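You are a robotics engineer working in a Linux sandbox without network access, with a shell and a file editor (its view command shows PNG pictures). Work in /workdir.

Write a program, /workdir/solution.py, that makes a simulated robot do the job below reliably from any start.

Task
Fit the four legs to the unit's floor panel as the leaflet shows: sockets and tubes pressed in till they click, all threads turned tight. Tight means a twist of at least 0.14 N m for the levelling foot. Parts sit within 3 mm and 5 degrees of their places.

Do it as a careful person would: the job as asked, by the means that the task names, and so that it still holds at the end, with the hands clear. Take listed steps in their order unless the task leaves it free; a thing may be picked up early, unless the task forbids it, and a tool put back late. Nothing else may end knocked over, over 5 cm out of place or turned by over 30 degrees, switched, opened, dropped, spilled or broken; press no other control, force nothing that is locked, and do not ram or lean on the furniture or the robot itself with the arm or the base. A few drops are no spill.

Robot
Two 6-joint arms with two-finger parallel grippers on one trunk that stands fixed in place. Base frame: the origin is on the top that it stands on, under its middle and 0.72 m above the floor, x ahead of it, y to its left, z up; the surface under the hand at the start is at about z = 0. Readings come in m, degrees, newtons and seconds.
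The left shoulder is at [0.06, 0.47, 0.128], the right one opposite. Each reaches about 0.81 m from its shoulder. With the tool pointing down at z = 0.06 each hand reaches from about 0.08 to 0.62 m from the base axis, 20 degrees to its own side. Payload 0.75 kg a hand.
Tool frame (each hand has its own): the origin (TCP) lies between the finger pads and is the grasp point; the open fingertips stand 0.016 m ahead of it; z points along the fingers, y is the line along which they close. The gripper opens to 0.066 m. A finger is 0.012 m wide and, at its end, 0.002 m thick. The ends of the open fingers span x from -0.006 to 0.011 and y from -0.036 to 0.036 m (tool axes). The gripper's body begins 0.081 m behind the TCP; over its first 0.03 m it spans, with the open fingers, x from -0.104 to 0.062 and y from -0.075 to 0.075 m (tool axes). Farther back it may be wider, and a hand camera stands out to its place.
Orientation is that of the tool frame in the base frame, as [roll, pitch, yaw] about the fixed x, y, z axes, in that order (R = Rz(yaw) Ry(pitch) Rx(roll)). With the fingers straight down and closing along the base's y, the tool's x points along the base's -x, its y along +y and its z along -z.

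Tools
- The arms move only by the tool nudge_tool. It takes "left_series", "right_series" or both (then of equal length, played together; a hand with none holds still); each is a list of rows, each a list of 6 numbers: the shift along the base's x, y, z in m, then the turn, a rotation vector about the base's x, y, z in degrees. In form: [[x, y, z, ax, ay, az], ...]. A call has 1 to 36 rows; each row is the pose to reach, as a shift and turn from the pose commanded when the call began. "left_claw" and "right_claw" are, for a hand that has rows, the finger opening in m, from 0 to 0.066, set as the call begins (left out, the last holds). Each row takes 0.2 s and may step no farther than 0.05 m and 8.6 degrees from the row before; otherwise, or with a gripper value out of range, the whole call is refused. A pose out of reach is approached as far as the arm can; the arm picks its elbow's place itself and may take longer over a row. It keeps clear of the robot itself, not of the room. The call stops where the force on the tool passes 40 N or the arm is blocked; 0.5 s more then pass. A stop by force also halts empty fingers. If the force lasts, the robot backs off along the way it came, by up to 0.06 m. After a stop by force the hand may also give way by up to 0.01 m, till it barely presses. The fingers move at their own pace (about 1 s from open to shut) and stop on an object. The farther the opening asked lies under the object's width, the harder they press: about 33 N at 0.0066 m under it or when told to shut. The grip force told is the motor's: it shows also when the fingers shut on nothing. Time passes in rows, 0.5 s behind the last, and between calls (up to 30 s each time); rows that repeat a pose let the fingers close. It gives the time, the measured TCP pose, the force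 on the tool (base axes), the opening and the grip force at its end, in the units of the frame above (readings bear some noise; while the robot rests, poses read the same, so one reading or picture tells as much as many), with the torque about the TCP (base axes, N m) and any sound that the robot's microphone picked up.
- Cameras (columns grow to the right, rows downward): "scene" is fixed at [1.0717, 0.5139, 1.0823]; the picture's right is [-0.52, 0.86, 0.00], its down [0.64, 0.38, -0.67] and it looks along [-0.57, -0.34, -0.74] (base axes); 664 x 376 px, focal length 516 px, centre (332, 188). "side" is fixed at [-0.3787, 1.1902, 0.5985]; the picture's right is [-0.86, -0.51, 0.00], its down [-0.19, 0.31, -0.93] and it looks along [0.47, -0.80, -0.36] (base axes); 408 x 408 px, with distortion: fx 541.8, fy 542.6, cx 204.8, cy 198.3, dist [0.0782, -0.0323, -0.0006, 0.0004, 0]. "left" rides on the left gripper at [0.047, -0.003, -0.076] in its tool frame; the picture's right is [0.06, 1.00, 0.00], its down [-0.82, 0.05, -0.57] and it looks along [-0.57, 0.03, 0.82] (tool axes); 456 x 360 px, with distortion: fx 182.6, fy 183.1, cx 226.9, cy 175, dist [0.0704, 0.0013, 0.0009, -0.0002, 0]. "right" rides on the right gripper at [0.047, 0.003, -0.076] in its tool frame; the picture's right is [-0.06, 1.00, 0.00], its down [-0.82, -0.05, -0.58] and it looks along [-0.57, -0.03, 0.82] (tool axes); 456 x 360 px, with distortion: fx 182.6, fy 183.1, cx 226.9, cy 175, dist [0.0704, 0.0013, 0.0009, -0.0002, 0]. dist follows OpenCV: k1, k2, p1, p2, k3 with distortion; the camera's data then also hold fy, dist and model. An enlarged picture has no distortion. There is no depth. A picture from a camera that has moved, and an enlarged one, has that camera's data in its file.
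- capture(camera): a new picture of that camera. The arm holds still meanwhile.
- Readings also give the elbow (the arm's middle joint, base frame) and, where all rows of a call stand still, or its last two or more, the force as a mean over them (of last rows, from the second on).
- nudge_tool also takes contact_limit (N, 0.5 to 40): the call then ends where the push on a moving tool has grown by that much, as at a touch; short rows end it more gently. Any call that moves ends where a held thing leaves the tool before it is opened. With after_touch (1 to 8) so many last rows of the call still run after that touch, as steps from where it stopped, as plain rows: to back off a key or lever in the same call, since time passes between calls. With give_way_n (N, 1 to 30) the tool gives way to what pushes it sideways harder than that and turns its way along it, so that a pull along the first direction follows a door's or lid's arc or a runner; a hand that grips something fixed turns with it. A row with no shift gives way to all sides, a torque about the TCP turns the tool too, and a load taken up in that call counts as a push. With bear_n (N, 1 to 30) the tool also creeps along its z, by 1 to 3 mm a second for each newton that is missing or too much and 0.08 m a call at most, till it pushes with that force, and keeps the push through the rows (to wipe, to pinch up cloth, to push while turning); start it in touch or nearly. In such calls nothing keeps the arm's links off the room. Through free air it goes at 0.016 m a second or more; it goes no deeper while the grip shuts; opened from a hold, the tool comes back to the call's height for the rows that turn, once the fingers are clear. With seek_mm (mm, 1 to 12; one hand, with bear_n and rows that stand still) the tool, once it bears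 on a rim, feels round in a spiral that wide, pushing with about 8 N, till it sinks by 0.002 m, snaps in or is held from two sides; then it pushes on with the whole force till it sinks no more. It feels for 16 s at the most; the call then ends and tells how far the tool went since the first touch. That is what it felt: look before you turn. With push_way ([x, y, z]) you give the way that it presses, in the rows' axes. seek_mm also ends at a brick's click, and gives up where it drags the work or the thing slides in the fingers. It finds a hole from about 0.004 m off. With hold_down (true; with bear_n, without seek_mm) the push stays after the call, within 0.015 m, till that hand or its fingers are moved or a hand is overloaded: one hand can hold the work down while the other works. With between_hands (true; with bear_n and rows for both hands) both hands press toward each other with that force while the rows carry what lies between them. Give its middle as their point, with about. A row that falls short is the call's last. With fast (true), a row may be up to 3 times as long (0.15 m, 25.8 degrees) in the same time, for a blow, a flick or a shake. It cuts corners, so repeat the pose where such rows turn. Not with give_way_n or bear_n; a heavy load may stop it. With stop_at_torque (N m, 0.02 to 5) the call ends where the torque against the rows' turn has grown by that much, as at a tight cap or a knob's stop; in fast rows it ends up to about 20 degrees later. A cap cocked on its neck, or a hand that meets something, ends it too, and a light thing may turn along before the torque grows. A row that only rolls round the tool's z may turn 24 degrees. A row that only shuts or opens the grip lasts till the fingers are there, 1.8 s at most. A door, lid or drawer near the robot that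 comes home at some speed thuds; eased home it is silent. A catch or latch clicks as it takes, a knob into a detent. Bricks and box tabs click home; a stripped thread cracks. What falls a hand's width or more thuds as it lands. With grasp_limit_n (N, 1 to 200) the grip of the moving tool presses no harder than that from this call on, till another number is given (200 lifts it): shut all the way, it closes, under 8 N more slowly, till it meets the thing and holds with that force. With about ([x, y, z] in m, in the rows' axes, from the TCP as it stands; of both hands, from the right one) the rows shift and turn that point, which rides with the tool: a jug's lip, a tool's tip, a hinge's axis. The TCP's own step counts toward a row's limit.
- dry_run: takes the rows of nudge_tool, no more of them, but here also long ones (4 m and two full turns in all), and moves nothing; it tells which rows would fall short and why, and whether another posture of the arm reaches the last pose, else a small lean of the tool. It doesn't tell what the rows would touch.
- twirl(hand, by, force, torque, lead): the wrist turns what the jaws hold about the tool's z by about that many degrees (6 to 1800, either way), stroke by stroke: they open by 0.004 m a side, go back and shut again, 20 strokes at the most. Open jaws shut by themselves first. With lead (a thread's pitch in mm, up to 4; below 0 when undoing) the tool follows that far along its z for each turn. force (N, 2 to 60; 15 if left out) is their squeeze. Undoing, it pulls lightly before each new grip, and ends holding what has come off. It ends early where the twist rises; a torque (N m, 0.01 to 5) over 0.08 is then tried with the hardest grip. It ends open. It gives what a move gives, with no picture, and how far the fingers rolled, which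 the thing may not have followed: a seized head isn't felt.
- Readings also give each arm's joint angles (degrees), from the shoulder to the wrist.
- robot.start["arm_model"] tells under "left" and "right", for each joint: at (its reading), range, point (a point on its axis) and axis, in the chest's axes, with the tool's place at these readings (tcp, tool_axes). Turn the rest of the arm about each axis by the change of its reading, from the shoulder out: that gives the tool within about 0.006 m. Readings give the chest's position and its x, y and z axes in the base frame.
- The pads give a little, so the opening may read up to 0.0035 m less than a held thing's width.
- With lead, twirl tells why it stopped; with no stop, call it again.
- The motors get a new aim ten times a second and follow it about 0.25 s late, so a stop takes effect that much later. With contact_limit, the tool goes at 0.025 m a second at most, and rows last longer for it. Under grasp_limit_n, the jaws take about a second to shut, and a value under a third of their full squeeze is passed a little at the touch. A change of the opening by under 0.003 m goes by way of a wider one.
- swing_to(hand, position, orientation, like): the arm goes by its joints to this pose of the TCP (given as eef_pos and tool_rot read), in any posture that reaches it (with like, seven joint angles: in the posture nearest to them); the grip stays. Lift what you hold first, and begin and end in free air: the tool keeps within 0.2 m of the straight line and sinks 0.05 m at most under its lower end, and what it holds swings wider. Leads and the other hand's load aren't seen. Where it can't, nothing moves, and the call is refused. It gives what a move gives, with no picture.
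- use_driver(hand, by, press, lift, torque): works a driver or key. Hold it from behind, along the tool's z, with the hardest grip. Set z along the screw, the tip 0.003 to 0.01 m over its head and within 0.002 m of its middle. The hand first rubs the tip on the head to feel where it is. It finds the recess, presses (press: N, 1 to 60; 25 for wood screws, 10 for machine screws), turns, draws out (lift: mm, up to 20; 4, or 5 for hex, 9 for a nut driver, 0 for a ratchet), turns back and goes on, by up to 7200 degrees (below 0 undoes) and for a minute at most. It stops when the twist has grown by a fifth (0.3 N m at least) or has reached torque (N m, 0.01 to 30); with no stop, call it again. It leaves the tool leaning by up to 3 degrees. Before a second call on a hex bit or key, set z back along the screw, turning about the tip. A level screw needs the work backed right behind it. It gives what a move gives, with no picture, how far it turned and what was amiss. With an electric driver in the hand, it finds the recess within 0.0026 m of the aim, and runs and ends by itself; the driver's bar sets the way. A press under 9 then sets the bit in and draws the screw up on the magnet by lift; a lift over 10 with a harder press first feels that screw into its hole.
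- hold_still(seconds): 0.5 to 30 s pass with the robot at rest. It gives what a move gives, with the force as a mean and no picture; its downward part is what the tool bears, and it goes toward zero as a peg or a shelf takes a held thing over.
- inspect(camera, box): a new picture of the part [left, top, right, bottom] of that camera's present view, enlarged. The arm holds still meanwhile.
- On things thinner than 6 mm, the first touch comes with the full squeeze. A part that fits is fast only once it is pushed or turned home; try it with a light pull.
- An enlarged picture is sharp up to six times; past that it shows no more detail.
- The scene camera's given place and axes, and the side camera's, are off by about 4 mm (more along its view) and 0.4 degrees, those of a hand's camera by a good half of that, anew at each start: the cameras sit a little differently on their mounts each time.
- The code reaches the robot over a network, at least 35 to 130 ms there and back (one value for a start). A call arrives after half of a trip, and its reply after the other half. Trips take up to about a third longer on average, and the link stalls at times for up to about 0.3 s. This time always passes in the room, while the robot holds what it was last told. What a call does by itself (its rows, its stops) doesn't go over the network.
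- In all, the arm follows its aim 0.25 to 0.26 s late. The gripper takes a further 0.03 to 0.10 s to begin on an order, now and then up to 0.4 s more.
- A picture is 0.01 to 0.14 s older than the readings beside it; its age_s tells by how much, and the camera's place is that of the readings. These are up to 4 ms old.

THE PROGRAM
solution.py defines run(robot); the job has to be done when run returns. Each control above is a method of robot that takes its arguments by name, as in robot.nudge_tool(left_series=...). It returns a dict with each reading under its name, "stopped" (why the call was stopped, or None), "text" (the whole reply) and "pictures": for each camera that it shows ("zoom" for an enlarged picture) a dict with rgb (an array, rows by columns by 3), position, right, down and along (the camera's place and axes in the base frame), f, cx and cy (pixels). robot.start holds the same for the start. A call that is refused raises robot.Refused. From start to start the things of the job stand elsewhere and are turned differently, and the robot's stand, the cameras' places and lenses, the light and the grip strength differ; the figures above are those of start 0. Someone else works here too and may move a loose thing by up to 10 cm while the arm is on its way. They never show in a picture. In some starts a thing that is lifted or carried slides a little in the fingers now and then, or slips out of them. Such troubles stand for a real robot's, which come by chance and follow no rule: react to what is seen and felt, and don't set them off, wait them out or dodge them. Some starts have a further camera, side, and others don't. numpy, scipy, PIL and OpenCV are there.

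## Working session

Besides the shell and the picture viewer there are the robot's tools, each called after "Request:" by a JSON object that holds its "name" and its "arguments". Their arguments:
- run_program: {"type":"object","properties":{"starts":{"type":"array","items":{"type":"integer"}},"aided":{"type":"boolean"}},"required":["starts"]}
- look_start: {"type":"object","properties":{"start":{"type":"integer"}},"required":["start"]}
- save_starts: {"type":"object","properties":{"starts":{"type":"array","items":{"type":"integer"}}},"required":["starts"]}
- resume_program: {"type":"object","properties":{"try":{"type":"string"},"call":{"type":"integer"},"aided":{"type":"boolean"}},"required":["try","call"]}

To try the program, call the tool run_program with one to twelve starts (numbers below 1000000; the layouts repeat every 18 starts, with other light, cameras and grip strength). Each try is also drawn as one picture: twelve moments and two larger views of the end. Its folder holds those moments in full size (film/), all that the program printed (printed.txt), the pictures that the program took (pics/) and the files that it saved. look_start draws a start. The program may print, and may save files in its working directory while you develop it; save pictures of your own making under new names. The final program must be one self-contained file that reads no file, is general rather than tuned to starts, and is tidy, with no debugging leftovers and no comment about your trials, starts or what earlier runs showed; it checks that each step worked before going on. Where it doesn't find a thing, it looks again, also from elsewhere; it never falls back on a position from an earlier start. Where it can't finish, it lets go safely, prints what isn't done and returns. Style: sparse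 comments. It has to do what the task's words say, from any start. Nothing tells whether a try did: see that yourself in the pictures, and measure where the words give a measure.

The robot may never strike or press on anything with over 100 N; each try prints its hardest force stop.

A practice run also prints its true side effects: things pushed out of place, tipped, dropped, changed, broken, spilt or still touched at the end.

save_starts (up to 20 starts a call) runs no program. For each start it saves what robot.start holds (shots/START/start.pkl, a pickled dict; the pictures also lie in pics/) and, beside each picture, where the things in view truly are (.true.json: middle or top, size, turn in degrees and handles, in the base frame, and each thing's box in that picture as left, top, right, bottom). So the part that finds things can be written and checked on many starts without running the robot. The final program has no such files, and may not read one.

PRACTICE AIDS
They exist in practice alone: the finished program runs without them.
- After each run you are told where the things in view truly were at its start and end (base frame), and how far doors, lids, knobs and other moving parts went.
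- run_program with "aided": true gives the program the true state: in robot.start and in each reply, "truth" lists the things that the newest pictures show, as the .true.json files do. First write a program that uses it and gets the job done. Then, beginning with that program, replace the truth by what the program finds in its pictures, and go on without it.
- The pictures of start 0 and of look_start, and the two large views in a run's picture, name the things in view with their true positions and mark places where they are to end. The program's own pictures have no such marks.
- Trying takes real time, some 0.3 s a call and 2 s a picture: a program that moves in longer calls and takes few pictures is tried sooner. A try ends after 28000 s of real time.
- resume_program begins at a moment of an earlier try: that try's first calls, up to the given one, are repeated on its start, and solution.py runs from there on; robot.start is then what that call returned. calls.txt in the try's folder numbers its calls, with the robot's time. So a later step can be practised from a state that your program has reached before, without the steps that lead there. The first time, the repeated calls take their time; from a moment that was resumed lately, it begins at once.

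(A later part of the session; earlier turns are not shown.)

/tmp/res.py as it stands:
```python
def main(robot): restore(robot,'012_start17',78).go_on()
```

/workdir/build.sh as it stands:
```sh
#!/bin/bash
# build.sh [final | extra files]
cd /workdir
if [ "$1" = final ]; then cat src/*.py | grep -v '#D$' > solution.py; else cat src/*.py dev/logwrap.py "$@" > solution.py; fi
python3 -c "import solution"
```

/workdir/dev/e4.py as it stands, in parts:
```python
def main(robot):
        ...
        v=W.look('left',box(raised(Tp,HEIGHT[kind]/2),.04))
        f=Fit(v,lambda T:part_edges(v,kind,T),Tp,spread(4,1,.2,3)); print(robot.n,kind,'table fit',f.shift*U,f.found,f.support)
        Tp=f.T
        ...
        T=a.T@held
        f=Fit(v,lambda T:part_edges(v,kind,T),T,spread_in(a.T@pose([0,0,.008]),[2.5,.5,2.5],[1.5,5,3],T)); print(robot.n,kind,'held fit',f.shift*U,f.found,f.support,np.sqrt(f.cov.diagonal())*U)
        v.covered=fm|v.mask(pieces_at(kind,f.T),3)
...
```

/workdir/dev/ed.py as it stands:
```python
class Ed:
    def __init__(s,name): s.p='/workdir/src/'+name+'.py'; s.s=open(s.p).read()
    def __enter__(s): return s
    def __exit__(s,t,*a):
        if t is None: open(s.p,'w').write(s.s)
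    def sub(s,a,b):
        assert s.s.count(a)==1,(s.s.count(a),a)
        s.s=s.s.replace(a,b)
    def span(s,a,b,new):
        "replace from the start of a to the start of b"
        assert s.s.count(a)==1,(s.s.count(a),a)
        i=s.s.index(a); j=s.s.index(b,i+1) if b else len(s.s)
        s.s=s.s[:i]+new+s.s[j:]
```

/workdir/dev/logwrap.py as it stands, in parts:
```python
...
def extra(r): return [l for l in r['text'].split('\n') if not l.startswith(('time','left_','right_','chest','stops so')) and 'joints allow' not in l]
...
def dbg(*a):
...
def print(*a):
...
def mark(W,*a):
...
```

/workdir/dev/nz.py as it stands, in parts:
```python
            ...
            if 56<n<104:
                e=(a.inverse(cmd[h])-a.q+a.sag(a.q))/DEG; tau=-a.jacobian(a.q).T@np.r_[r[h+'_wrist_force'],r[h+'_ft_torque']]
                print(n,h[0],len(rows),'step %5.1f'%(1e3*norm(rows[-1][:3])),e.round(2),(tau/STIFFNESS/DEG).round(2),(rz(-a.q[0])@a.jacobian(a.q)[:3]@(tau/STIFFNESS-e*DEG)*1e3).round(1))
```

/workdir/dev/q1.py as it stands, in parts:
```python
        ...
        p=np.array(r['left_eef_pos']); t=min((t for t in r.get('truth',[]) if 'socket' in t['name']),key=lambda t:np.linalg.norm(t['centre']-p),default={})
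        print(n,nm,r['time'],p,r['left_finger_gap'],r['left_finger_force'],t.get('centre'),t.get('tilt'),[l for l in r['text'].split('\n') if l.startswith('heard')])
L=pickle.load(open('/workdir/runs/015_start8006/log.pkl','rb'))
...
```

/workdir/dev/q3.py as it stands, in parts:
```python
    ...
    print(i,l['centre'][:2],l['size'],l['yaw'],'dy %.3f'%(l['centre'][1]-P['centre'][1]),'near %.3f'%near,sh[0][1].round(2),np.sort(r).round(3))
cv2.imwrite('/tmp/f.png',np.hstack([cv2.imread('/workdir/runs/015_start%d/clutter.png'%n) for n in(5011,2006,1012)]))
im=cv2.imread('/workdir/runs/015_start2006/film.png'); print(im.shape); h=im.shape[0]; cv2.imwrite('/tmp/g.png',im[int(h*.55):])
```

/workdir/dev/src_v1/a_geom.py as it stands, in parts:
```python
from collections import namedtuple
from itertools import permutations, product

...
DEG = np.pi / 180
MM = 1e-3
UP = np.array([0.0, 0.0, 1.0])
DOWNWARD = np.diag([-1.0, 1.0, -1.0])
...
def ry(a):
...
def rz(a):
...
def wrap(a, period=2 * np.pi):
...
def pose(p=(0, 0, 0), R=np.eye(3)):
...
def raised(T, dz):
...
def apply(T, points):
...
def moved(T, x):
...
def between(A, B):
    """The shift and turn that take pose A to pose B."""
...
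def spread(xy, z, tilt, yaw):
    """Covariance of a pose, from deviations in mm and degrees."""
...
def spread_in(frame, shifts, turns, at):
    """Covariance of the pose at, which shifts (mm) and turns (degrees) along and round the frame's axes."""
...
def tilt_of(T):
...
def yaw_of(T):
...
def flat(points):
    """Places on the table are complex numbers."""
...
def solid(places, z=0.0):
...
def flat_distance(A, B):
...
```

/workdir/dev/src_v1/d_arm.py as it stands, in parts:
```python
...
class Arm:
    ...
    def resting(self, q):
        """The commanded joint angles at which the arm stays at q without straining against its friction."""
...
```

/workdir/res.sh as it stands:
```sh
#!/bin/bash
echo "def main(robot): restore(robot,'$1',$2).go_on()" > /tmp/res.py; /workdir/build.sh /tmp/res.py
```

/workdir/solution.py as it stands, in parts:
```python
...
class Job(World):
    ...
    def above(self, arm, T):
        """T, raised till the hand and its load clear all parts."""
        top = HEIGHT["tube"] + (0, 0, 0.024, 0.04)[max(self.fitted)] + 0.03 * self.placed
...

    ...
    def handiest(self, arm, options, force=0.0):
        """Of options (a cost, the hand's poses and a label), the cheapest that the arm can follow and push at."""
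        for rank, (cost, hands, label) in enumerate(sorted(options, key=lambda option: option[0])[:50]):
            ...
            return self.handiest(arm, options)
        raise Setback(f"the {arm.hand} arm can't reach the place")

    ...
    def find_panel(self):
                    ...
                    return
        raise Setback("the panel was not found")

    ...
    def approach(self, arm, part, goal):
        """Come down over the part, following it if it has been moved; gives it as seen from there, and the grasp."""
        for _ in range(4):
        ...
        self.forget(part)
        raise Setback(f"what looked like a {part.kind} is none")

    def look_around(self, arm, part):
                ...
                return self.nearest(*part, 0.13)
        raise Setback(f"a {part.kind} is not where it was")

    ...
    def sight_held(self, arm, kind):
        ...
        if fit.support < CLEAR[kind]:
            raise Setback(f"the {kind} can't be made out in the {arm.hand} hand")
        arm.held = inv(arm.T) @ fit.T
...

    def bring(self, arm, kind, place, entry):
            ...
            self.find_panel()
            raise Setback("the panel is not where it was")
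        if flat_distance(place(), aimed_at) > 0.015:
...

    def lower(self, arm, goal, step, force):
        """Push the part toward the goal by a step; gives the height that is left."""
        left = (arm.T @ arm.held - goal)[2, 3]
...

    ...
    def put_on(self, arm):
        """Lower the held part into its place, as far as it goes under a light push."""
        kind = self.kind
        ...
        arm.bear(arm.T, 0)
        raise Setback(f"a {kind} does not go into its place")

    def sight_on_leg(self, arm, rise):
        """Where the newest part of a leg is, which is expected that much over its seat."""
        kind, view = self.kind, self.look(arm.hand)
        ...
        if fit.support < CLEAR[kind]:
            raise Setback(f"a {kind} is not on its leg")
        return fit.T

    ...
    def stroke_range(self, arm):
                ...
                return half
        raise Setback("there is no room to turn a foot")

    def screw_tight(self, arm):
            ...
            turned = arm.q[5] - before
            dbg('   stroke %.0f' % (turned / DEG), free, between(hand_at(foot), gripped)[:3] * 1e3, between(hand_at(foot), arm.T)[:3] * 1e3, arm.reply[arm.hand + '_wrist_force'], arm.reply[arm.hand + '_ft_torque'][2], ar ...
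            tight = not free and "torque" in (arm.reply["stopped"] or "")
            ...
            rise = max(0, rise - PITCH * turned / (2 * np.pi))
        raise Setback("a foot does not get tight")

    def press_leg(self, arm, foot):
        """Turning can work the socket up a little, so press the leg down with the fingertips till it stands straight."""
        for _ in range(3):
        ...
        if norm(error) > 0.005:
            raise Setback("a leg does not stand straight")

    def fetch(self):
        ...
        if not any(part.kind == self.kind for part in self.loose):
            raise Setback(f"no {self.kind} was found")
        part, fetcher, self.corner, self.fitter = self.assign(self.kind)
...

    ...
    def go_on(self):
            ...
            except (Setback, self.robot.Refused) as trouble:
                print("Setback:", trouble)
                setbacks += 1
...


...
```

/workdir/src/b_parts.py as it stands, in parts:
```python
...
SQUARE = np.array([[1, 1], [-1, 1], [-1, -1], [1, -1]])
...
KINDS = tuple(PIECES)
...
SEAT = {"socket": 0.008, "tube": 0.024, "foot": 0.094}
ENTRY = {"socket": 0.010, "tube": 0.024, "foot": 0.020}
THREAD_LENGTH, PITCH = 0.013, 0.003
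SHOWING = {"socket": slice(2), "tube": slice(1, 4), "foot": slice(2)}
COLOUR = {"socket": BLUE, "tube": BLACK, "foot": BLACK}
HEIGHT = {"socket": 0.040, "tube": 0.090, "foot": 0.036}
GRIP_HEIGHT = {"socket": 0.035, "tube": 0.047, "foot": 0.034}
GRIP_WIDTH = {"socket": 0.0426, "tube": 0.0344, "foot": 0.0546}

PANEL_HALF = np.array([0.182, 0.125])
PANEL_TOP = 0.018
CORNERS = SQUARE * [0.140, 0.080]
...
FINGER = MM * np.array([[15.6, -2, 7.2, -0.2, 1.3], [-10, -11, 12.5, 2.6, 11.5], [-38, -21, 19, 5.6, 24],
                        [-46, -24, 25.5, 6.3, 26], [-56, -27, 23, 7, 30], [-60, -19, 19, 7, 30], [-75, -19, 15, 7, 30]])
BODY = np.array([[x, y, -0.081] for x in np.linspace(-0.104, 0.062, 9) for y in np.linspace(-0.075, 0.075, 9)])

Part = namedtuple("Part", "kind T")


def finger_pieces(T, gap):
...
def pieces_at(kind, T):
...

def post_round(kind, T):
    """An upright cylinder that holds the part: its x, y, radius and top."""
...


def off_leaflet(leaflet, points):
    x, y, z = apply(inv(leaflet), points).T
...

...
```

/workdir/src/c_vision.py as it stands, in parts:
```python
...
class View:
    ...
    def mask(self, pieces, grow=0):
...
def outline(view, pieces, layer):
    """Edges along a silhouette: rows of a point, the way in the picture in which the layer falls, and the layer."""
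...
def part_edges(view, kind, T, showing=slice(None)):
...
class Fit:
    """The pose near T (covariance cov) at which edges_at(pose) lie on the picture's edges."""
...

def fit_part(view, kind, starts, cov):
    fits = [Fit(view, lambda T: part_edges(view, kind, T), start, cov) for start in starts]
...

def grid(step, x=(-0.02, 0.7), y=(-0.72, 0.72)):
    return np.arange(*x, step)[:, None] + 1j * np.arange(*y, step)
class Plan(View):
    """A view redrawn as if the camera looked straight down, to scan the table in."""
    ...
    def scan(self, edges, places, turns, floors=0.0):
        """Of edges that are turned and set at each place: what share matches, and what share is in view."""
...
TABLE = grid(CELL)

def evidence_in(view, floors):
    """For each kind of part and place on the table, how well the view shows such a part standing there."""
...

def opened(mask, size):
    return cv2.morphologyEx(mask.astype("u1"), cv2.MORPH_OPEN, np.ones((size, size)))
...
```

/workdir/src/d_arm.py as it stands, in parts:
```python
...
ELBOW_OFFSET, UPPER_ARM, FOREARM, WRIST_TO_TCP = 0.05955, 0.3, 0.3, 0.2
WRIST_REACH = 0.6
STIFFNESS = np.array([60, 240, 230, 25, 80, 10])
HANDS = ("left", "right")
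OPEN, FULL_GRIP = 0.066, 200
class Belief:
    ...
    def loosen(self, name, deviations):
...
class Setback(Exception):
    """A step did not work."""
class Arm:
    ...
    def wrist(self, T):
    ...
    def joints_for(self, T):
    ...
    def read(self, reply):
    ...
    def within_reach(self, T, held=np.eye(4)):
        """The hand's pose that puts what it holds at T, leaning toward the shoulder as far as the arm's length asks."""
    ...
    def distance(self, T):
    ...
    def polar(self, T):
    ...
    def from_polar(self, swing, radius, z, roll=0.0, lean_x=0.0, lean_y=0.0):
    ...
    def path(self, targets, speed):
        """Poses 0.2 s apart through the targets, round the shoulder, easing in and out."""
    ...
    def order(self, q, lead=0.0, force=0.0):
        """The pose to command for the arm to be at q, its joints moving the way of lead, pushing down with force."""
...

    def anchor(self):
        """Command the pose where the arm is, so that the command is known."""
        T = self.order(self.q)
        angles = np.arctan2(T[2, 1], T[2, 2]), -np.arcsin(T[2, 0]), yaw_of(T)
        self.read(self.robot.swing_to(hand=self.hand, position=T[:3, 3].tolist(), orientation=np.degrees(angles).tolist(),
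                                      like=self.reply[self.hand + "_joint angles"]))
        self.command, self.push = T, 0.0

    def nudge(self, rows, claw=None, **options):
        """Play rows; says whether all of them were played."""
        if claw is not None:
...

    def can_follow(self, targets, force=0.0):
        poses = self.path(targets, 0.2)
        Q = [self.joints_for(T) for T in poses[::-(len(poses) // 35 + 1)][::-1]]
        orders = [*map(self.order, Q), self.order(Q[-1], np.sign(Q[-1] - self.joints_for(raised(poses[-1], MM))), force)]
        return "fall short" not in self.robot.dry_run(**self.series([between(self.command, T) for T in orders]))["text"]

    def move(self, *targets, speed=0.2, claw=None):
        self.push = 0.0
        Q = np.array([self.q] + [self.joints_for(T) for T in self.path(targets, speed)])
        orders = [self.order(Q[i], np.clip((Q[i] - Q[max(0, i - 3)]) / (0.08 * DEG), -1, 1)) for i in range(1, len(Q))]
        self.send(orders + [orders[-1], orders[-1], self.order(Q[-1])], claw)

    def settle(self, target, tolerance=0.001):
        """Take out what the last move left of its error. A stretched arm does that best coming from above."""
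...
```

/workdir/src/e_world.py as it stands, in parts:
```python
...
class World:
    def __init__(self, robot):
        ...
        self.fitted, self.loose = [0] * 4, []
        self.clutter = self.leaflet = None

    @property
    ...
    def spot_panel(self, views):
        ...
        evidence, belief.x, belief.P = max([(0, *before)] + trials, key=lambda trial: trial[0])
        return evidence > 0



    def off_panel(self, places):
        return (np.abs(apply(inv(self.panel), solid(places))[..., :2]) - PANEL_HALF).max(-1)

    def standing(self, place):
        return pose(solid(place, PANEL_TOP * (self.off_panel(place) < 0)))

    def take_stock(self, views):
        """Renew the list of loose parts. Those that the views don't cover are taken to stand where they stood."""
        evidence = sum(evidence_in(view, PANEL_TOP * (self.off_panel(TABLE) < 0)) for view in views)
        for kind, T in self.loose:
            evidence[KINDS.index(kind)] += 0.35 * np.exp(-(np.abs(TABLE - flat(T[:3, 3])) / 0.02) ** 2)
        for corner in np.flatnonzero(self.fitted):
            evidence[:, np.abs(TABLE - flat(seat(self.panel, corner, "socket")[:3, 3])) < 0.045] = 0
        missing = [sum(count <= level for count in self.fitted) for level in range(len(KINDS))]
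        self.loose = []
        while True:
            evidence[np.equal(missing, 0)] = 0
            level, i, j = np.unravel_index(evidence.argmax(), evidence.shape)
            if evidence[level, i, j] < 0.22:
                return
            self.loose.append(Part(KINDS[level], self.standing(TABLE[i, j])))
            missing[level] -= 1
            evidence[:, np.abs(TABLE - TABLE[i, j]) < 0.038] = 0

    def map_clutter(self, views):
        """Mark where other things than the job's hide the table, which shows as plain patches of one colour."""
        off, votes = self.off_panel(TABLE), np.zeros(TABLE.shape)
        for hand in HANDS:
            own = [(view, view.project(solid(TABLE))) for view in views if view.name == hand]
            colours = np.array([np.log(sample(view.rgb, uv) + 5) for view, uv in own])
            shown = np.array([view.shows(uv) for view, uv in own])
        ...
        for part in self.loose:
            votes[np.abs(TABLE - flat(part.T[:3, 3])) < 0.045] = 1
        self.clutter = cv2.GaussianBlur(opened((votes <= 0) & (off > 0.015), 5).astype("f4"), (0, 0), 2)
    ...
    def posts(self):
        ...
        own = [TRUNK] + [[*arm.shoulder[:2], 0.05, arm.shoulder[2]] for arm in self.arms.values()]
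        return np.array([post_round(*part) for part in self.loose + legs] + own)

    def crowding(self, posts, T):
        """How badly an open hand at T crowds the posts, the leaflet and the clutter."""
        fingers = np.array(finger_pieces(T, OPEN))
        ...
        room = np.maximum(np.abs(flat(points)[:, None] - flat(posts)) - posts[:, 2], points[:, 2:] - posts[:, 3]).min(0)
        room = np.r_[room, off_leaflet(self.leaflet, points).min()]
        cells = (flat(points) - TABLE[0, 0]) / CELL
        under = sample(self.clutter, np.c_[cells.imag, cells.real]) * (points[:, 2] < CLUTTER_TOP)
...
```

```bash
cd /workdir && cp -r src dev/src_v2 && cd dev && python3 - <<'EOF'
from ed import Ed
with Ed('a_geom') as e:
    e.sub('from itertools','from contextlib import suppress\nfrom itertools')
with Ed('b_parts') as e:
    e.sub('''GRIP_HEIGHT = {"socket": 0.035, "tube": 0.047, "foot": 0.034}
GRIP_WIDTH = {"socket": 0.0426, "tube": 0.0344, "foot": 0.0546}
''','''
# How a part can rest: its tilt, the yaws at which it looks different, where along it to grip, and its width there
Posture = namedtuple("Posture", "kind tilt yaws grip width")
STANDING = {"socket": Posture("socket", 0, range(0, 90, 15), 0.035, 0.0426),
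            "tube": Posture("tube", 0, [0], 0.047, 0.0344),
            "foot": Posture("foot", 0, [0], 0.034, 0.0546)}
LYING = {"socket": Posture("socket", 100, range(0, 360, 20), 0.031, 0.0426),
         "tube": Posture("tube", 92, range(0, 360, 10), 0.05, 0.0344),
         "foot": Posture("foot", 90, range(0, 360, 20), 0.03, 0.0546)}
POSTURES = [*STANDING.values(), *LYING.values(), LYING["foot"]._replace(tilt=71),
            Posture("socket", 180, range(0, 90, 15), 0.013, 0.0516), Posture("foot", 180, [0], 0.009, 0.0384)]
''')
    e.sub('''
Part = namedtuple("Part", "kind T")
''','')
    e.span('def post_round','def off_leaflet','''def resting(posture, place, yaw):
    T = pose(R=rz(yaw * DEG) @ ry(posture.tilt * DEG)) @ pose(-UP * HEIGHT[posture.kind] / 2)
    return pose(place - UP * np.vstack(pieces_at(posture.kind, T))[:, 2].min()) @ T


class Part(namedtuple("Part", "kind T")):
    @property
    def middle(self):
        return apply(self.T, UP * HEIGHT[self.kind] / 2)

    @property
    def posture(self):
        return min((p for p in POSTURES if p.kind == self.kind), key=lambda p: abs(p.tilt * DEG - tilt_of(self.T)))

    @property
    def post(self):
        """An upright cylinder that holds the part: its x, y, radius and top."""
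        points = np.vstack(pieces_at(*self))
        return [*self.middle[:2], np.abs(flat(points - self.middle)).max(), points[:, 2].max()]


''')
with Ed('c_vision') as e:
    e.span('def fit_part','def grid','''def fit_part(view, starts, cov_at):
    """Of parts to start from, the one that fits the picture best, and what share of its edges is found there."""
    def trial(kind, start):
        fit = Fit(view, lambda T: part_edges(view, kind, T), start, cov_at(start))
        return Part(kind, fit.T), fit.support * (fit.found > 40)

    trials = sorted((trial(*start) for start in starts), key=lambda result: -result[1])[:3]
    return max(trials + [trial(*part) for part, support in trials if support < 0.9], key=lambda result: result[1])


''')
    e.span('def evidence_in','def opened','''def evidence_in(view, floors, postures):
    """For each kind of part and place on the table, how well the view shows such a part resting there."""
    plan = Plan(view, 0.002, 1.1)
    out = TABLE - plan.eye
    rings = (np.abs(out) / 0.02).astype(int)
    evidence = np.zeros((len(KINDS), *TABLE.shape), "f4")
    for ring in range(int(plan.height / 0.017)):
        own, middle = rings == ring, solid(plan.eye + 0.02 * (ring + 0.5))
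        scores = {kind: [] for kind in KINDS}
        for posture in postures:
            for yaw in posture.yaws:
                edges = outline(plan, pieces_at(posture.kind, resting(posture, middle, yaw)), COLOUR[posture.kind])[::2]
                edges[:, :3] -= middle
                match, shown = plan.scan(edges, TABLE[own], np.exp(1j * np.angle(out[own])), floors[own, None])
                scores[posture.kind].append((match - 0.3 * shown) * shown)
        evidence[:, own] = [np.max(scores[kind], 0) for kind in KINDS]
    return np.array([0.7 * cv2.dilate(layer, None) + 0.3 * layer for layer in evidence])


''')
with Ed('d_arm') as e:
    e.sub('WRIST_REACH = 0.6\n','WRIST_REACH = 0.597\n')
    e.span('    def anchor','    def nudge','''    def anchor(self):
        """Command the pose where the arm is, so that the command is known. Where that is refused, it is an estimate."""
        T = self.order(self.q)
        angles = np.degrees([np.arctan2(T[2, 1], T[2, 2]), -np.arcsin(T[2, 0]), yaw_of(T)])
        with suppress(self.robot.Refused):
            self.read(self.robot.swing_to(hand=self.hand, position=T[:3, 3].tolist(), orientation=angles.tolist(),
                                          like=self.reply[self.hand + "_joint angles"]))
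        self.command, self.push = T, 0.0

''')
    e.span('    def can_follow','    def move','''    def can_follow(self, targets, force=0.0):
        """Whether the arm reaches the targets, and has some room to spare where it pushes at the last."""
        poses = self.path(targets, 0.2)
        Q = [self.joints_for(T) for T in poses[::-(len(poses) // 34 + 1)][::-1]]
        pushing = self.order(Q[-1], np.sign(Q[-1] - self.joints_for(raised(poses[-1], MM))), force)
        rows = [np.zeros(6)]
        for T in [*map(self.order, Q), pushing, pose(rz(Q[-1][0]) @ [-0.008, 0, -0.004]) @ pushing]:
            row = between(self.command, T)
            other_way = np.r_[row[:3], row[3:] * (1 - 2 * np.pi / max(norm(row[3:]), 1e-9))]
            rows.append(min(row, other_way, key=lambda way: norm(way - rows[-1])))
        return "fall short" not in self.robot.dry_run(**self.series(rows[1:]))["text"]

''')
with Ed('e_world') as e:
    e.sub('''        self.clutter = self.leaflet = None
''','''        self.postures, self.decoys = STANDING.values(), []
        self.clutter = self.leaflet = None
''')
    e.sub('''evidence > 0



''','''evidence > 0

''')
    e.span('    def off_panel','    def map_clutter','''    def off_panel(self, places):
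        return off_panel(self.panel, solid(places))

    def ground(self, places):
        return solid(places, PANEL_TOP * (self.off_panel(places) < 0))

    def corner_places(self):
        return flat(apply(self.panel, solid(flat(CORNERS))))

    def take_stock(self, views):
        """Renew the list of loose parts. Those that the views don't cover are taken to be where they were."""
        evidence = sum(evidence_in(view, self.ground(TABLE)[..., 2], self.postures) for view in views)
        for part in self.loose:
            evidence[KINDS.index(part.kind)] += 0.35 * np.exp(-(np.abs(TABLE - flat(part.middle)) / 0.02) ** 2)
        for part in self.decoys:
            evidence[KINDS.index(part.kind), np.abs(TABLE - flat(part.middle)) < 0.03] *= 0.6
        for place in self.corner_places()[np.flatnonzero(self.fitted)]:
            evidence[:, np.abs(TABLE - place) < 0.042] = 0
        missing = [sum(count <= level for count in self.fitted) for level in range(len(KINDS))]
        self.loose = []
        while True:
            evidence[np.equal(missing, 0)] = 0
            level, i, j = np.unravel_index(evidence.argmax(), evidence.shape)
            if evidence[level, i, j] < 0.22:
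                return
            self.loose.append(Part(KINDS[level], pose(self.ground(TABLE[i, j]))))
            missing[level] -= 1
            evidence[:, np.abs(TABLE - TABLE[i, j]) < 0.038] = 0

''')
    e.sub('flat(part.T[:3, 3])) < 0.045] = 1','flat(part.middle)) < 0.045] = 1')
    e.sub('[post_round(*part) for part','[part.post for part')
    e.sub('''        room = np.r_[room, off_leaflet(self.leaflet, points).min()]
''','''        room = np.r_[room, off_leaflet(self.leaflet, points).min() - 0.008, apply(T, BODY)[:, 2].min() - 0.012]
''')
    e.sub('crowds the posts, the leaflet and the clutter','crowds the posts, the leaflet, the table and the clutter')
with Ed('b_parts') as e:
    e.sub('def off_leaflet','''def off_panel(panel, points):
    return (np.abs(apply(inv(panel), points)[..., :2]) - PANEL_HALF).max(-1)


def off_leaflet''')
EOF
cat > /workdir/src/f_job.py <<'EOF'


# The job

HARD_PUSH = 32
PATIENCE = 14
EASY_REACH, PANEL_LEEWAY = 0.515, 0.033
ROLLS = np.arange(-150, 151, 15) * DEG
SURVEY = [(-70, 0.3, 0), (-60, 0.35, 0), (-50, 0.4, 0), (-40, 0.5, 0), (-10, 0.5, 0), (-10, 0.4, 0), (10, 0.25, 0),
          (30, 0.15, 10), (-10, 0.15, 10), (-90, 0.2, 10)]
# The share of a part's edges that a picture has to show
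CLEAR = {"socket": 0.7, "tube": 0.55, "foot": 0.45}
CUBE = np.array(list(product((-1, 1), repeat=3)))


def hover(kind):
    return HEIGHT[kind] + 0.03 - STANDING[kind].grip


class Job(World):
    def __init__(self, robot):
        super().__init__(robot)
        self.active, self.fitter, self.corner = self.arms["left"], None, None
        self.load, self.placed = None, False
        self.first_panel, self.surveys, self.failures = None, 0, []

    @property
    def kind(self):
        return KINDS[min(self.fitted)]

    def seat(self):
        return seat(self.panel, self.corner, self.kind)

    # Getting about

    def park(self, arm):
        self.travel(arm, arm.from_polar(0, 0.22, 0.26))

    def turn_to(self, arm):
        if self.active is not arm:
            self.park(self.active)
        self.active = arm

    def above(self, T):
        """T, raised till the hand and its load clear all parts."""
        top = HEIGHT["tube"] + (0, 0, 0.024, 0.04)[max(self.fitted)] + 0.02 * self.placed
        return raised(T, max(0, top + 0.072 - T[2, 3]))

    def route(self, arm, target, start=None):
        ends = [self.above(arm.T if start is None else start), self.above(target)]
        vias = [arm.from_polar(swing, np.clip(radius, 0.18, 0.48), *rest) for swing, radius, *rest in map(arm.polar, ends)]
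        return [ends[0], *vias * int(flat_distance(*ends) > 0.1), ends[1], target]

    def travel(self, arm, target, claw=None):
        arm.move(*self.route(arm, target), claw=claw)

    def awkwardness(self, arm, hands, T):
        """A cost for poses of the hand that works at T. Those near which something has just failed cost more."""
        posts = self.posts()
        posts = posts[np.abs(flat(posts) - flat(T[:3, 3])) > 0.025]
        roll = abs(arm.polar(hands[0])[3])
        tried = sum(np.exp(-norm(between(failed, hands[0]) / np.repeat([0.1, 0.5], 3)) ** 2) for failed in self.failures)
        return max(self.crowding(posts, hand) for hand in hands) + 0.1 * roll ** 2 + 100 * (roll > 160 * DEG) + tried

    def handiest(self, arm, options, force=0.0):
        """Of options (a cost, the hand's poses and a label), the cheapest that the arm can follow and push at."""
        for cost, hands, label in sorted(options, key=lambda option: option[0])[:60]:
            if arm.can_follow(self.route(arm, hands[0]) + hands[1:], force):
                dbg('   option cost %.2f of %.2f' % (cost, min(o[0] for o in options)), force, 'polar', arm.polar(hands[-1]) * [1 / DEG, 1, 1, 1 / DEG, 1 / DEG, 1 / DEG])  #D
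                return hands[0], label
        if force:
            return self.handiest(arm, options)
        raise Setback(f"the {arm.hand} arm can't reach the place")

    # Finding things

    def glance(self, arm):
        view = self.look(arm.hand)
        view.panel = self.sight_panel(view)
        return view

    def sweep(self, arm, shift=0):
        self.turn_to(arm)
        for swing, radius, lean in SURVEY:
            self.travel(arm, arm.from_polar(np.sign(arm.shoulder[1]) * (swing + shift) * DEG, radius, 0.28, 0, 0, lean * DEG))
            yield self.look(arm.hand)

    def find_panel(self):
        if self.spot_panel([self.look(name) for name in self.lenses]):
            return
        for arm in [self.active] if self.load else self.arms.values():
            for view in self.sweep(arm):
                if self.spot_panel([view] + [self.look(name) for name in self.fixed]):
                    return
        raise Setback("the panel was not found")

    def overlook_panel(self, arm, *viewpoints):
        self.turn_to(arm)
        for roll, z in viewpoints:
            swing, radius = arm.polar(self.panel)[:2]
            self.travel(arm, self.above(arm.from_polar(swing, min(radius, 0.5), z, roll * DEG) @ pose([0.03, 0, 0])))
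            if not self.glance(arm).panel.good:
                self.find_panel()

    def jostled(self, how_far=0.002):
        self.belief.loosen("panel", [how_far, how_far, how_far / norm(CORNERS[0])])

    def survey(self):
        """Look the whole table over. If that is needed again, parts may have fallen."""
        views = []
        for arm in self.arms.values():
            self.overlook_panel(arm, (0, 0.2), (65, 0.17), (-65, 0.17))
            for view in self.sweep(arm, shift=wrap(12 * self.surveys, 36)):
                self.sight_panel(view)
                views.append(view)
        if self.surveys:
            self.postures = POSTURES
        self.loose, self.surveys = [], self.surveys + 1
        self.take_stock(views)
        self.map_clutter(views)
        dbg('survey', [(p.kind[0], *p.T[:2, 3].round(3).tolist()) for p in self.loose], 'leaflet', self.leaflet[:2, 3]); cv2.imwrite('clutter.png', (self.clutter[::-1, ::-1] * 255).astype('u1'))  #D

    def nearest(self, kind, T):
        parts = [part for part in self.loose if part.kind == kind and flat_distance(part.T, T) < 0.13]
        return min(parts, key=lambda part: flat_distance(part.T, T), default=None)

    def look_around(self, arm, part):
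        swing, radius = arm.polar(part.T)[:2]
        for out in (-0.08, 0.04):
            self.travel(arm, arm.from_polar(swing, np.clip(radius + out, 0.15, 0.48), 0.28, 0, 0, 5 * DEG))
            self.take_stock([self.glance(arm)])
            if self.nearest(*part):
                return self.nearest(*part)
        raise Setback(f"a {part.kind} is not where it was")

    def examine(self, arm, part):
        """The part as a close view shows it, if it does."""
        view = self.look(arm.hand, part.middle + CUBE * (0.045 if self.surveys == 1 else 0.06))
        starts = [Part(posture.kind, resting(posture, part.T[:3, 3], yaw))
                  for posture in self.postures if COLOUR[posture.kind] == COLOUR[part.kind] for yaw in posture.yaws[::2]]
        seen, support = fit_part(view, starts, lambda T: spread(4, 3, 0.5, 10) if T[2, 2] > 0.9 else spread(7, 4, 4, 10))
        dbg('   table fit', seen.kind, (seen.middle - part.middle) * 1e3, 'tilt %.0f' % (tilt_of(seen.T) / DEG), '%.2f' % support)  #D
        return seen if support > CLEAR[seen.kind] else None

    def approach(self, arm, part, goal):
        """Come down over the part, following it if it has been moved; gives it as seen from there, and the grasp."""
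        for _ in range(4):
            expected = part.T
            grasp = self.grasp_for(arm, part, goal)
            self.travel(arm, self.above(grasp), OPEN)
            self.take_stock([self.glance(arm)])
            part = self.nearest(*part) or self.look_around(arm, part)
            if flat_distance(part.T, expected) > 0.02:
                dbg('   moved', expected[:3, 3], part.T[:3, 3])  #D
                continue
            arm.move(pose((part.T - expected)[:3, 3] + UP * hover(part.kind if self.surveys == 1 else "tube")) @ grasp)
            seen = self.examine(arm, part)
            if seen:
                self.loose = [other for other in self.loose if other is not part]
                return seen, arm.within_reach(pose((seen.T - expected)[:3, 3]) @ grasp @ pose([-0.002, 0, 0]))
            self.failures.append(grasp)
        self.loose = [other for other in self.loose if other is not part]
        self.decoys.append(part)
        raise Setback(f"what looked like a {part.kind} is none")

    # Choosing

    def assign(self):
        """The part to fetch next, the arm to fetch it with, its corner and the arm to fit it with."""
        corners = [corner for corner in range(4) if self.fitted[corner] == min(self.fitted)]
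        parts = [part for part in self.loose if part.kind == self.kind][:len(corners)]

        def effort(arm, T, comfortable):
            return arm.distance(T) + (max(0, arm.distance(T) - comfortable) / 0.015) ** 2

        def errand(part, corner):
            return min(((effort(fetcher, part.T, 0.59) + effort(fitter, seat(self.panel, corner, self.kind), 0.54)
                         + 2 * (fetcher is not fitter), part, fetcher, corner, fitter)
                        for fetcher, fitter in product(self.arms.values(), repeat=2)), key=lambda choice: choice[0])

        plans = [list(map(errand, parts, order)) for order in permutations(corners, len(parts))]
        plan = min(plans, key=lambda plan: sum(choice[0] for choice in plan))
        return min(plan, key=lambda choice: choice[0])[1:]

    def grasp_for(self, arm, part, goal=None):
        """Where to hold a standing part. A socket is held so that it can be pressed in at the goal as well."""
        swing, radius, z = arm.polar(part.T)[:3]
        options, pressed = [], part.kind == "socket" and goal is not None
        for roll, lean in product(ROLLS, np.array([0, -10, -20, -30, 10, 20]) * DEG):
            T = arm.within_reach(arm.from_polar(swing, radius, z + part.posture.grip, roll) @ pose(R=ry(-lean)))
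            cost, hands = (T[2, 1] / (2 * DEG)) ** 2 + abs(T[2, 0]) / (8 * DEG) + self.awkwardness(arm, [T], part.T), [T]
            if pressed:
                ends = [goal @ pose(R=rz(quarter * np.pi / 2)) @ inv(part.T) @ T for quarter in range(4)]
                end = arm.within_reach(min(ends, key=lambda end: abs(arm.polar(end)[3])))
                cost, hands = cost + 0.1 * arm.polar(end)[3] ** 2, [T, *self.route(arm, end, T)]
            options.append((cost, hands, None))
        return self.handiest(arm, options, HARD_PUSH * pressed)[0]

    def leaning_grasp(self, arm, part):
        """Where to hold a fallen part, leaning far toward its top; also gives it with its y along the jaws."""
        options = []
        for quarter in range(4 if part.posture.tilt == 180 else 1):
            T = part.T @ pose(R=rz(quarter * np.pi / 2))
            heading = rz(np.arctan2(-T[0, 1], T[1, 1]))
            for lean, half_turn in product(range(0, 56, 11), (0, np.pi)):
                R = heading @ ry(lean * DEG) @ rz(half_turn) @ DOWNWARD
                hand = pose(apply(T, UP * part.posture.grip), R) @ pose([-0.002, 0, -0.005])
                if norm(arm.wrist(hand)) < WRIST_REACH:
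                    options.append((self.awkwardness(arm, [hand], hand) - lean / 10, [hand], Part(part.kind, T)))
        return self.handiest(arm, options)

    def free_spots(self, arms):
        """A few free places, on the table or the panel, that these arms reach."""
        posts = np.vstack([self.posts(), [Part("socket", seat(self.panel, corner, "socket")).post for corner in range(4)]])
        room = np.minimum((np.abs(TABLE[..., None] - flat(posts)) - posts[:, 2]).min(-1), off_leaflet(self.leaflet, solid(TABLE)))
        reach = np.max([np.abs(TABLE - flat(arm.shoulder)) for arm in arms], 0)
        cost = np.maximum(np.abs(reach - 0.4), 0.06 * len(arms)) + 3 * np.maximum(0.07 - room, 0) - 0.1 * np.minimum(room, 0.15)
        cost += (np.abs(self.off_panel(TABLE)) < 0.04) + (TABLE.real < 0.1) + cv2.dilate(self.clutter, np.ones((21, 21)))
        cost += 0.03 * np.abs(TABLE - flat(self.active.T[:3, 3]))
        worst = cost.min() + 0.015
        for _ in range(4):
            if cost.min() < worst:
                place = TABLE.flat[cost.argmin()]
                cost[np.abs(TABLE - place) < 0.06] = np.inf
                yield self.ground(place)

    def nearer_panel(self):
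        """A pose of the panel, close to its first and clear of all else, at which its open corners are easier to reach."""
        rim = solid(flat(np.linspace(SQUARE, np.roll(SQUARE, 1, 0), 20) * PANEL_HALF).ravel())
        corners = solid(flat(CORNERS[np.less(self.fitted, len(KINDS))]))
        shoulders = np.array([arm.shoulder for arm in self.arms.values()])
        posts = np.array([part.post for part in self.loose] + [TRUNK] + [[x, y, BASE_RADIUS, z] for x, y, z in shoulders])

        def room(T):
            return np.minimum(np.r_[off_panel(T, posts[:, :3]) - posts[:, 2], off_leaflet(self.leaflet, apply(T, rim)).min()], 0.015)

        def cost(T):
            reach = np.abs(flat(apply(T, corners))[:, None] - flat(shoulders)).min(1).max()
            return max(reach, EASY_REACH) + 2 * norm(between(self.panel, T) * [1, 1, 0, 0, 0, 0.2]) ** 2

        poses = [moved(self.panel, np.r_[solid(shift), UP * yaw * DEG])
                 for shift in grid(0.005, (-0.035, 0.036), (-0.035, 0.036)).ravel() for yaw in range(-10, 11, 2)]
        needed = room(self.panel)
        best = min([T for T in poses if flat_distance(T, self.first_panel) < PANEL_LEEWAY and (room(T) >= needed).all()
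                    and abs(between(self.first_panel, T)[5]) < 15 * DEG], key=cost, default=self.panel)
        return best if cost(best) < cost(self.panel) - 0.015 else None

    # Handling

    def check_grip(self, arm, posture):
        if abs(arm.gap + 0.001 - posture.width) > 0.0065:
            raise Setback(f"the {arm.hand} hand did not get hold of the {posture.kind}")

    def take(self, arm, grasp, posture):
        """Come down round a part from just over it, and grip it."""
        arm.move(raised(grasp, arm.T[2, 3] - grasp[2, 3] - 0.005), grasp, speed=0.08)
        if (arm.T - grasp)[2, 3] > 0.012:
            raise Setback(f"something is in the {arm.hand} hand's way")
        arm.settle(grasp, 0.002)
        arm.grip(0)
        dbg('   gripped', arm.gap, between(grasp, arm.T)[:3] * 1e3, arm.reply[arm.hand + '_finger_force'])  #D
        self.check_grip(arm, posture)

    def pick(self, arm, listed):
        self.turn_to(arm)
        part, grasp = self.approach(arm, listed, self.seat() if arm is self.fitter else None)
        if part.kind != listed.kind or part.posture.tilt:
            self.fitter = None
            grasp, part = self.leaning_grasp(arm, part) if part.posture.tilt else (self.grasp_for(arm, part), part)
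            self.travel(arm, raised(grasp, hover(part.kind) + 0.02))
        self.loose.append(Part(part.kind, pose(self.ground(flat(part.middle)))))
        self.take(arm, grasp, part.posture)
        self.load, arm.held = self.loose.pop().kind, inv(arm.T) @ part.T
        arm.held[1, 3] = 0

    def sight_held(self, arm, view):
        """See how the load sits in the fingers, in which it may have slid and turned; says whether the view shows it."""
        def cov_at(T):
            return spread_in(arm.T @ pivot, [2.5 * doubt, 0.5, 2.5 * doubt], [1.5, 5 * doubt, 3 * doubt], T)

        pivot = pose([0, 0, 0.01])
        for doubt, slides, turns in ((1, [0], [0]), (2, [0, 0.008], range(-60, 61, 20))):
            starts = [Part(self.load, arm.T @ raised(pivot, slide) @ pose(R=ry(angle * DEG)) @ inv(pivot) @ arm.held)
                      for slide, angle in product(slides, turns)]
            part, support = fit_part(view, starts, cov_at)
            dbg('   held fit', (inv(arm.T) @ part.T)[:3, 3] * 1e3, between(arm.held, inv(arm.T) @ part.T) * U, '%.2f' % support, arm.gap)  #D
            if support > CLEAR[self.load] + 0.2:
                break
        if support > CLEAR[self.load]:
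            arm.held = inv(arm.T) @ part.T
            view.covered |= view.mask(pieces_at(*part), 3)
        return support > CLEAR[self.load]

    def carry(self, arm, goals, entry):
        """Carry the load to near the handiest of the goals, which it enters by that depth; gives that goal."""
        options = []
        for goal in goals:
            over, down = (arm.within_reach(raised(goal, dz), arm.held) for dz in (entry + 0.02, 0))
            aside = -0.04 * over[:3, 0] * [1, 1, 0] * (entry > 0)
            near = arm.within_reach(pose(aside) @ raised(goal, entry + 0.02), arm.held)
            cost = sum(norm(between(hand @ arm.held, goal)[3:]) / (scale * DEG) for hand, scale in ((down, 1), (near, 10)))
            options.append((cost + self.awkwardness(arm, [near, over, down], goal), [near, over, down], goal))
        near, goal = self.handiest(arm, options, HARD_PUSH * (entry > 0))
        self.travel(arm, near)
        return goal

    def line_up(self, arm, T):
        over, near = (arm.within_reach(raised(T, dz), arm.held) for dz in (0.012, 0.004))
        arm.move(over, speed=0.1)
        arm.move(near, speed=0.06)
        arm.settle(near)
        dbg('   near', between(near, arm.T) * U)  #D

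    def lower(self, arm, goal, step, force):
        """Push the part toward the goal by a step; gives the height that is left."""
        left = (arm.T @ arm.held - goal)[2, 3]
        arm.bear(arm.within_reach(raised(goal, left - step), arm.held), force, rows=3 + int(step / 0.004))
        dbg('   lower', force, between(goal, arm.T @ arm.held) * U, arm.reply[arm.hand + '_wrist_force'], arm.gap, extra(arm.reply))  #D
        return (arm.T @ arm.held - goal)[2, 3]

    def let_go(self, arm):
        arm.bear(arm.T, 0, rows=2)
        arm.grip(OPEN)
        self.load = None

    def set_down(self, arm):
        """Stand the load where the arm that is to fit it reaches it. If it is held too far aslant, lay it top toward the arm."""
        kind, upright = self.load, arm.held[2, 2] < -0.45
        spots = self.free_spots({arm, self.fitter or arm})
        goals = [resting((STANDING if upright else LYING)[kind], spot, np.angle(flat(arm.shoulder - spot), deg=True) + yaw)
                 for spot in spots for yaw in (range(0, 360, 15) if upright else range(-75, 76, 15))]
        goal = self.carry(arm, goals, 0)
        seen = self.sight_held(arm, self.look(arm.hand))
        self.line_up(arm, raised(goal, 0 if seen else 0.008))
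        self.lower(arm, goal, 0.005, 1)
        self.let_go(arm)
        self.loose.insert(0, Part(kind, pose(self.ground(flat(Part(kind, goal).middle)))))

    def draw_panel(self, arm, target):
        """Slide the panel, holding the socket at the present corner."""
        socket = Part("socket", raised(seat(self.panel, self.corner, "socket"), 0.008))
        self.turn_to(arm)
        grasp = inv(self.panel) @ self.grasp_for(arm, socket)
        self.travel(arm, raised(self.panel @ grasp, 0.03 if self.fitted[self.corner] == 1 else 0.09), OPEN)
        if not self.glance(arm).panel.good:
            raise Setback("the panel is not where it was")
        self.take(arm, arm.within_reach(self.panel @ grasp), socket.posture)
        held = inv(arm.T) @ self.panel
        self.jostled(0.008)
        arm.move(target @ inv(held), speed=0.025)
        dbg('   drawn', between(self.panel, target) * U, between(target, arm.T @ held) * U, arm.reply[arm.hand + '_wrist_force'], arm.reply[arm.hand + '_ft_torque'])  #D
        self.belief["panel"][:] += between(self.panel, arm.T @ held)[[0, 1, 5]]
        arm.bear(arm.T, 20)
        self.let_go(arm)
        self.overlook_panel(arm, (0, 0.2))
        dbg('   panel now', between(target, self.panel) * U, between(self.first_panel, self.panel) * U)  #D

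    def put_on(self, arm):
        """Lower the held part into its place, as far as it goes under a light push."""
        kind, aimed_at, held = self.kind, self.seat(), arm.held
        goal = self.carry(arm, [aimed_at @ pose(R=rz(yaw * DEG)) for yaw in range(0, 360, 90 if kind == "socket" else 15)], ENTRY[kind])
        view = self.look(arm.hand)
        if not self.sight_held(arm, view):
            raise Setback(f"the {kind} can't be made out in the {arm.hand} hand")
        if held[:3, 2] @ arm.held[:3, 2] < np.cos(12 * DEG):
            self.fitter = None
            raise Setback(f"the {kind} has turned in the fingers")
        if not self.sight_panel(view).good or flat_distance(self.seat(), aimed_at) > 0.015:
            raise Setback("the panel is not where it was")
        goal = self.seat() @ inv(aimed_at) @ goal
        self.line_up(arm, raised(goal, ENTRY[kind]))
        self.jostled()
        arm.clicks = 0
        for step, force in ((0.011, 1), (0.003, 4), (0.003, 8)) if kind == "foot" else ((0.009, 5), (0.004, 10)):
            if self.lower(arm, goal, step, force) < ENTRY[kind] - (0.005 if kind == "foot" else 0.003):
                self.placed = True
                return goal
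        raise Setback(f"a {kind} does not go into its place")

    def sight_on_leg(self, arm, rise):
        """Where the newest part of a leg is, which is expected that much over its seat."""
        kind, view = self.kind, self.look(arm.hand)
        fingers = view.covered
        view.covered = fingers | view.mask(pieces_at(kind, raised(self.seat(), rise)), 12)
        sure = self.sight_panel(view).good
        view.covered, view.T = fingers, arm.camera()
        fit = Fit(view, lambda T: part_edges(view, kind, T, SHOWING[kind]), raised(self.seat(), rise),
                  spread(1 if sure else 4, 4, 1, 1))
        dbg('   on leg', sure, between(self.seat(), fit.T) * U, fit.found, '%.2f' % fit.support)  #D
        self.unseen = (self.unseen + 1) * (fit.support < CLEAR[kind])
        if self.unseen:
            raise Setback(f"a {kind} is not on its leg")
        return fit.T

    def retake(self, arm):
        """Grip a part that was let go before it was home; gives its goal."""
        grasp = inv(self.seat()) @ self.grasp_for(arm, Part(self.kind, self.seat()), self.seat())
        self.travel(arm, raised(self.seat() @ grasp, hover(self.kind) + 0.01), OPEN)
        T = self.sight_on_leg(arm, 0.004)
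        self.take(arm, pose((T - self.seat())[:3, 3]) @ self.seat() @ grasp, STANDING[self.kind])
        self.load, arm.held = self.kind, inv(arm.T) @ raised(self.seat(), T[2, 3] - SEAT[self.kind])
        self.placed = T[2, 3] < SEAT[self.kind] + ENTRY[self.kind] - 0.002
        return self.seat() if self.placed else self.put_on(arm)

    def press_home(self, arm, goal):
        """Press the part in till it clicks. One that is taken up again may have clicked before, and gets the full push."""
        again = goal is None
        if again:
            goal = self.retake(arm)
        left = (arm.T @ arm.held - goal)[2, 3]
        if left > 0.008:
            left = self.lower(arm, goal, left - 0.004, 6)
        for force in (14, 20, 26, HARD_PUSH):
            if again or not arm.clicks:
                left = self.lower(arm, goal, np.clip(left, 0.001, 0.004), force)
        self.lower(arm, goal, 0.001, 14)
        self.let_go(arm)
        arm.move(raised(arm.T, hover(self.kind)))
        if self.sight_on_leg(arm, 0)[2, 3] > SEAT[self.kind] + 0.0025 or not (arm.clicks or again):
            raise Setback(f"a {self.kind} did not click home")

    def stroke_range(self, arm):
        """Half of the widest range of rolls through which the hand can turn at the foot."""
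        swing, radius, z = arm.polar(raised(self.seat(), STANDING["foot"].grip))[:3]
        for half in ROLLS[ROLLS > 20 * DEG][::-2]:
            if arm.can_follow([arm.from_polar(swing, radius, z, roll) for roll in (half, -half)]):
                return half
        raise Setback("there is no room to turn a foot")

    def screw_tight(self, arm):
        """Turn the foot down stroke by stroke, then try it with a twist well over the one asked for."""
        half = self.stroke_range(arm)
        rise, home, idle, roll = THREAD_LENGTH, False, 0, half

        def hand_at(foot, dz=0.0):
            swing, radius, z = arm.polar(foot @ pose(UP * STANDING["foot"].grip))[:3]
            return arm.within_reach(arm.from_polar(swing, radius, z + dz, roll))

        start = hand_at(self.seat(), rise + 0.005)
        arm.move(*(self.route(arm, start) if flat_distance(arm.T, start) > 0.004 else [start]))
        for _ in range(6 + int(6 * np.pi / half)):
            foot = self.sight_on_leg(arm, rise)
            rise = foot[2, 3] - SEAT["foot"]
            home = home and rise < 0.005
            roll = max(arm.polar(arm.T)[3], 24 * DEG - half) if home else half
            arm.move(hand_at(foot), speed=0.06)
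            arm.settle(hand_at(foot))
            arm.grip(0, 14 + 4 * idle + 8 * home)
            self.check_grip(arm, STANDING["foot"])
            self.jostled()
            gripped = arm.T  #D
            arm.bear(arm.T, 4, rows=1)
            before = arm.q[5]
            if home:
                free = arm.roll(24 * DEG, DEG, stop_at_torque=0.35)
            else:
                free = arm.roll(2 * half, 15 * DEG, PITCH, stop_at_torque=0.15)
            turned = arm.q[5] - before
            dbg('   stroke %.0f' % (turned / DEG), free, between(hand_at(foot), gripped)[:3] * 1e3, between(hand_at(foot), arm.T)[:3] * 1e3, arm.reply[arm.hand + '_wrist_force'], arm.reply[arm.hand + '_ft_torque'][2], arm.gap, [x[30:50] for x in extra(arm.reply)])  #D
            tight = not free and "torque" in (arm.reply["stopped"] or "")
            if free:
                self.let_go(arm)
                arm.roll(-turned, 20 * DEG)
            else:
                arm.grip(OPEN)
            if arm.command is None:
                arm.back_off(0.025)
            if home and tight:
                return foot
            home, idle = tight, idle + (free and rise < 0.001)
            rise = max(0, rise - PITCH * turned / (2 * np.pi))
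        raise Setback("a foot does not get tight")

    def press_leg(self, arm, foot):
        """Turning can work the socket up a little, so press the leg down with the fingertips till it stands straight."""
        for _ in range(3):
            top = apply(foot, UP * HEIGHT["foot"])
            lean = (top - self.seat()[:3, 3]) * [1, 1, 0]
            tips = pose(top + UP * FINGER[0, 0] - 2 * lean / max(1, norm(lean) / 0.005))
            hand = arm.within_reach(arm.from_polar(*arm.polar(tips)[:3]) @ pose([-FINGER[0, 1:3].mean(), 0, 0]))
            arm.move(raised(arm.T, hand[2, 3] + 0.016 - arm.T[2, 3]), raised(hand, 0.016))
            arm.grip(0.006)
            arm.move(raised(hand, 0.004), speed=0.06)
            arm.bear(raised(hand, -MM), 8)
            for force in (18, 28, 14, 0):
                arm.bear(arm.T, force, rows=2)
                dbg('   press', force, between(hand, arm.T)[:3] * 1e3, arm.reply[arm.hand + '_wrist_force'], arm.gap, extra(arm.reply))  #D
            arm.move(raised(hand, 0.016), speed=0.06)
            arm.grip(OPEN)
            self.jostled()
            foot = self.sight_on_leg(arm, 0)
            error = apply(foot - self.seat(), UP * HEIGHT["foot"])
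            if norm(error[:2]) < 0.0028 and error[2] < 0.002:
                return
        if norm(error) > 0.005:
            raise Setback("a leg does not stand straight")

    # The order of the work

    def begin(self):
        found = self.spot_panel([self.look(name) for name in self.lenses])
        for arm in self.arms.values():
            arm.anchor()
            self.park(arm)
        if not found:
            self.find_panel()
        self.survey()
        self.first_panel = self.panel

    def fetch(self):
        """Pick up the next part, unless its corner is too far off or another part has to be moved out of its way."""
        if not any(part.kind == self.kind for part in self.loose):
            self.survey()
        if not any(part.kind == self.kind for part in self.loose):
            raise Setback(f"no {self.kind} was found")
        part, fetcher, self.corner, self.fitter = self.assign()
        mark(self, self.kind, part.T[:2, 3], fetcher.hand, self.corner, self.fitter.hand)  #D
        blocking = [other for other in self.loose if flat_distance(other.T, self.seat()) < 0.065]
        if blocking:
            part, fetcher, self.fitter = blocking[0], self.fitter, None
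        elif self.fitted[self.corner] and self.fitter.distance(self.seat()) > EASY_REACH + 0.02:
            target = self.nearer_panel()
            if target is not None:
                return self.draw_panel(self.fitter, target)
        self.pick(fetcher, part)

    def advance(self):
        """Take the next step toward fitting a part."""
        if self.first_panel is None:
            return self.begin()
        if not (self.placed or self.load):
            return self.fetch()
        if self.active is not self.fitter:
            return self.set_down(self.active)
        arm = self.fitter
        goal = None if self.placed else self.put_on(arm)
        if self.kind == "foot":
            self.let_go(arm)
            self.press_leg(arm, self.screw_tight(arm))
        else:
            self.press_home(arm, goal)
        self.fitted[self.corner] += 1
        self.placed, self.failures = False, []

    def get_clear(self):
        """Let go of whatever is not a loose part, and rise."""
        arm = self.active
        if self.load and arm.gap < 0.025:
            self.placed = arm is self.fitter and flat_distance(arm.T, self.seat()) < 0.015
            self.load, self.loose = None, self.loose if self.placed else []
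        if self.placed or not self.load:
            arm.grip(OPEN)
            self.load = None
        for arm in self.arms.values():
            if arm.command is None:
                arm.back_off(0.03)
            arm.move(self.above(arm.T))
            arm.anchor()

    def recover(self):
        self.failures.append(self.active.T)
        self.get_clear()
        if self.unseen >= 3:
            self.placed, self.loose, self.unseen = False, [], 0
        if self.load and len(self.failures) % 3 == 0:
            self.fitter = None
        if self.active is self.fitter:
            self.jostled(0.005)
            self.overlook_panel(self.active, (0, 0.2))

    def finish(self):
        for _ in range(3):
            with suppress(Setback, self.robot.Refused):
                self.get_clear()
                if self.load:
                    self.fitter = None
                    self.set_down(self.active)
                self.park(self.active)
                break
        for place, count in zip(self.corner_places(), self.fitted):
            if count < len(KINDS):
                print(f"Not fitted at the corner near ({place.real:.2f}, {place.imag:.2f}):", ", ".join(KINDS[count:]))

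    def work(self):
        step, steps_left = self.advance, PATIENCE
        while min(self.fitted) < len(KINDS) and steps_left:
            done = sum(self.fitted)
            try:
                step()
                step = self.advance
            except (Setback, self.robot.Refused) as trouble:
                print("Setback:", trouble)
                step = self.recover
            steps_left = PATIENCE if sum(self.fitted) > done else steps_left - 1
        self.finish()


def run(robot):
    Job(robot).work()
EOF
cd /workdir && python3 - <<'EOF'
import sys; sys.path.insert(0,'dev')
from ed import Ed
with Ed('f_job') as e:
    e.sub('PATIENCE = 14','PATIENCE = 30')
    e.sub('self.load, self.placed = None, False','self.load, self.placed, self.unseen = None, False, 0')
with Ed('e_world') as e:
    e.sub('CLUTTER_TOP = 0.19','BASE_RADIUS = 0.1\nCLUTTER_TOP = 0.19')
    e.sub('self.postures, self.decoys = STANDING.values(), []','self.postures, self.decoys = list(STANDING.values()), []')
EOF
sed -i 's/go_on()/work()/' res.sh; ./build.sh
```

```text
(no output)
```

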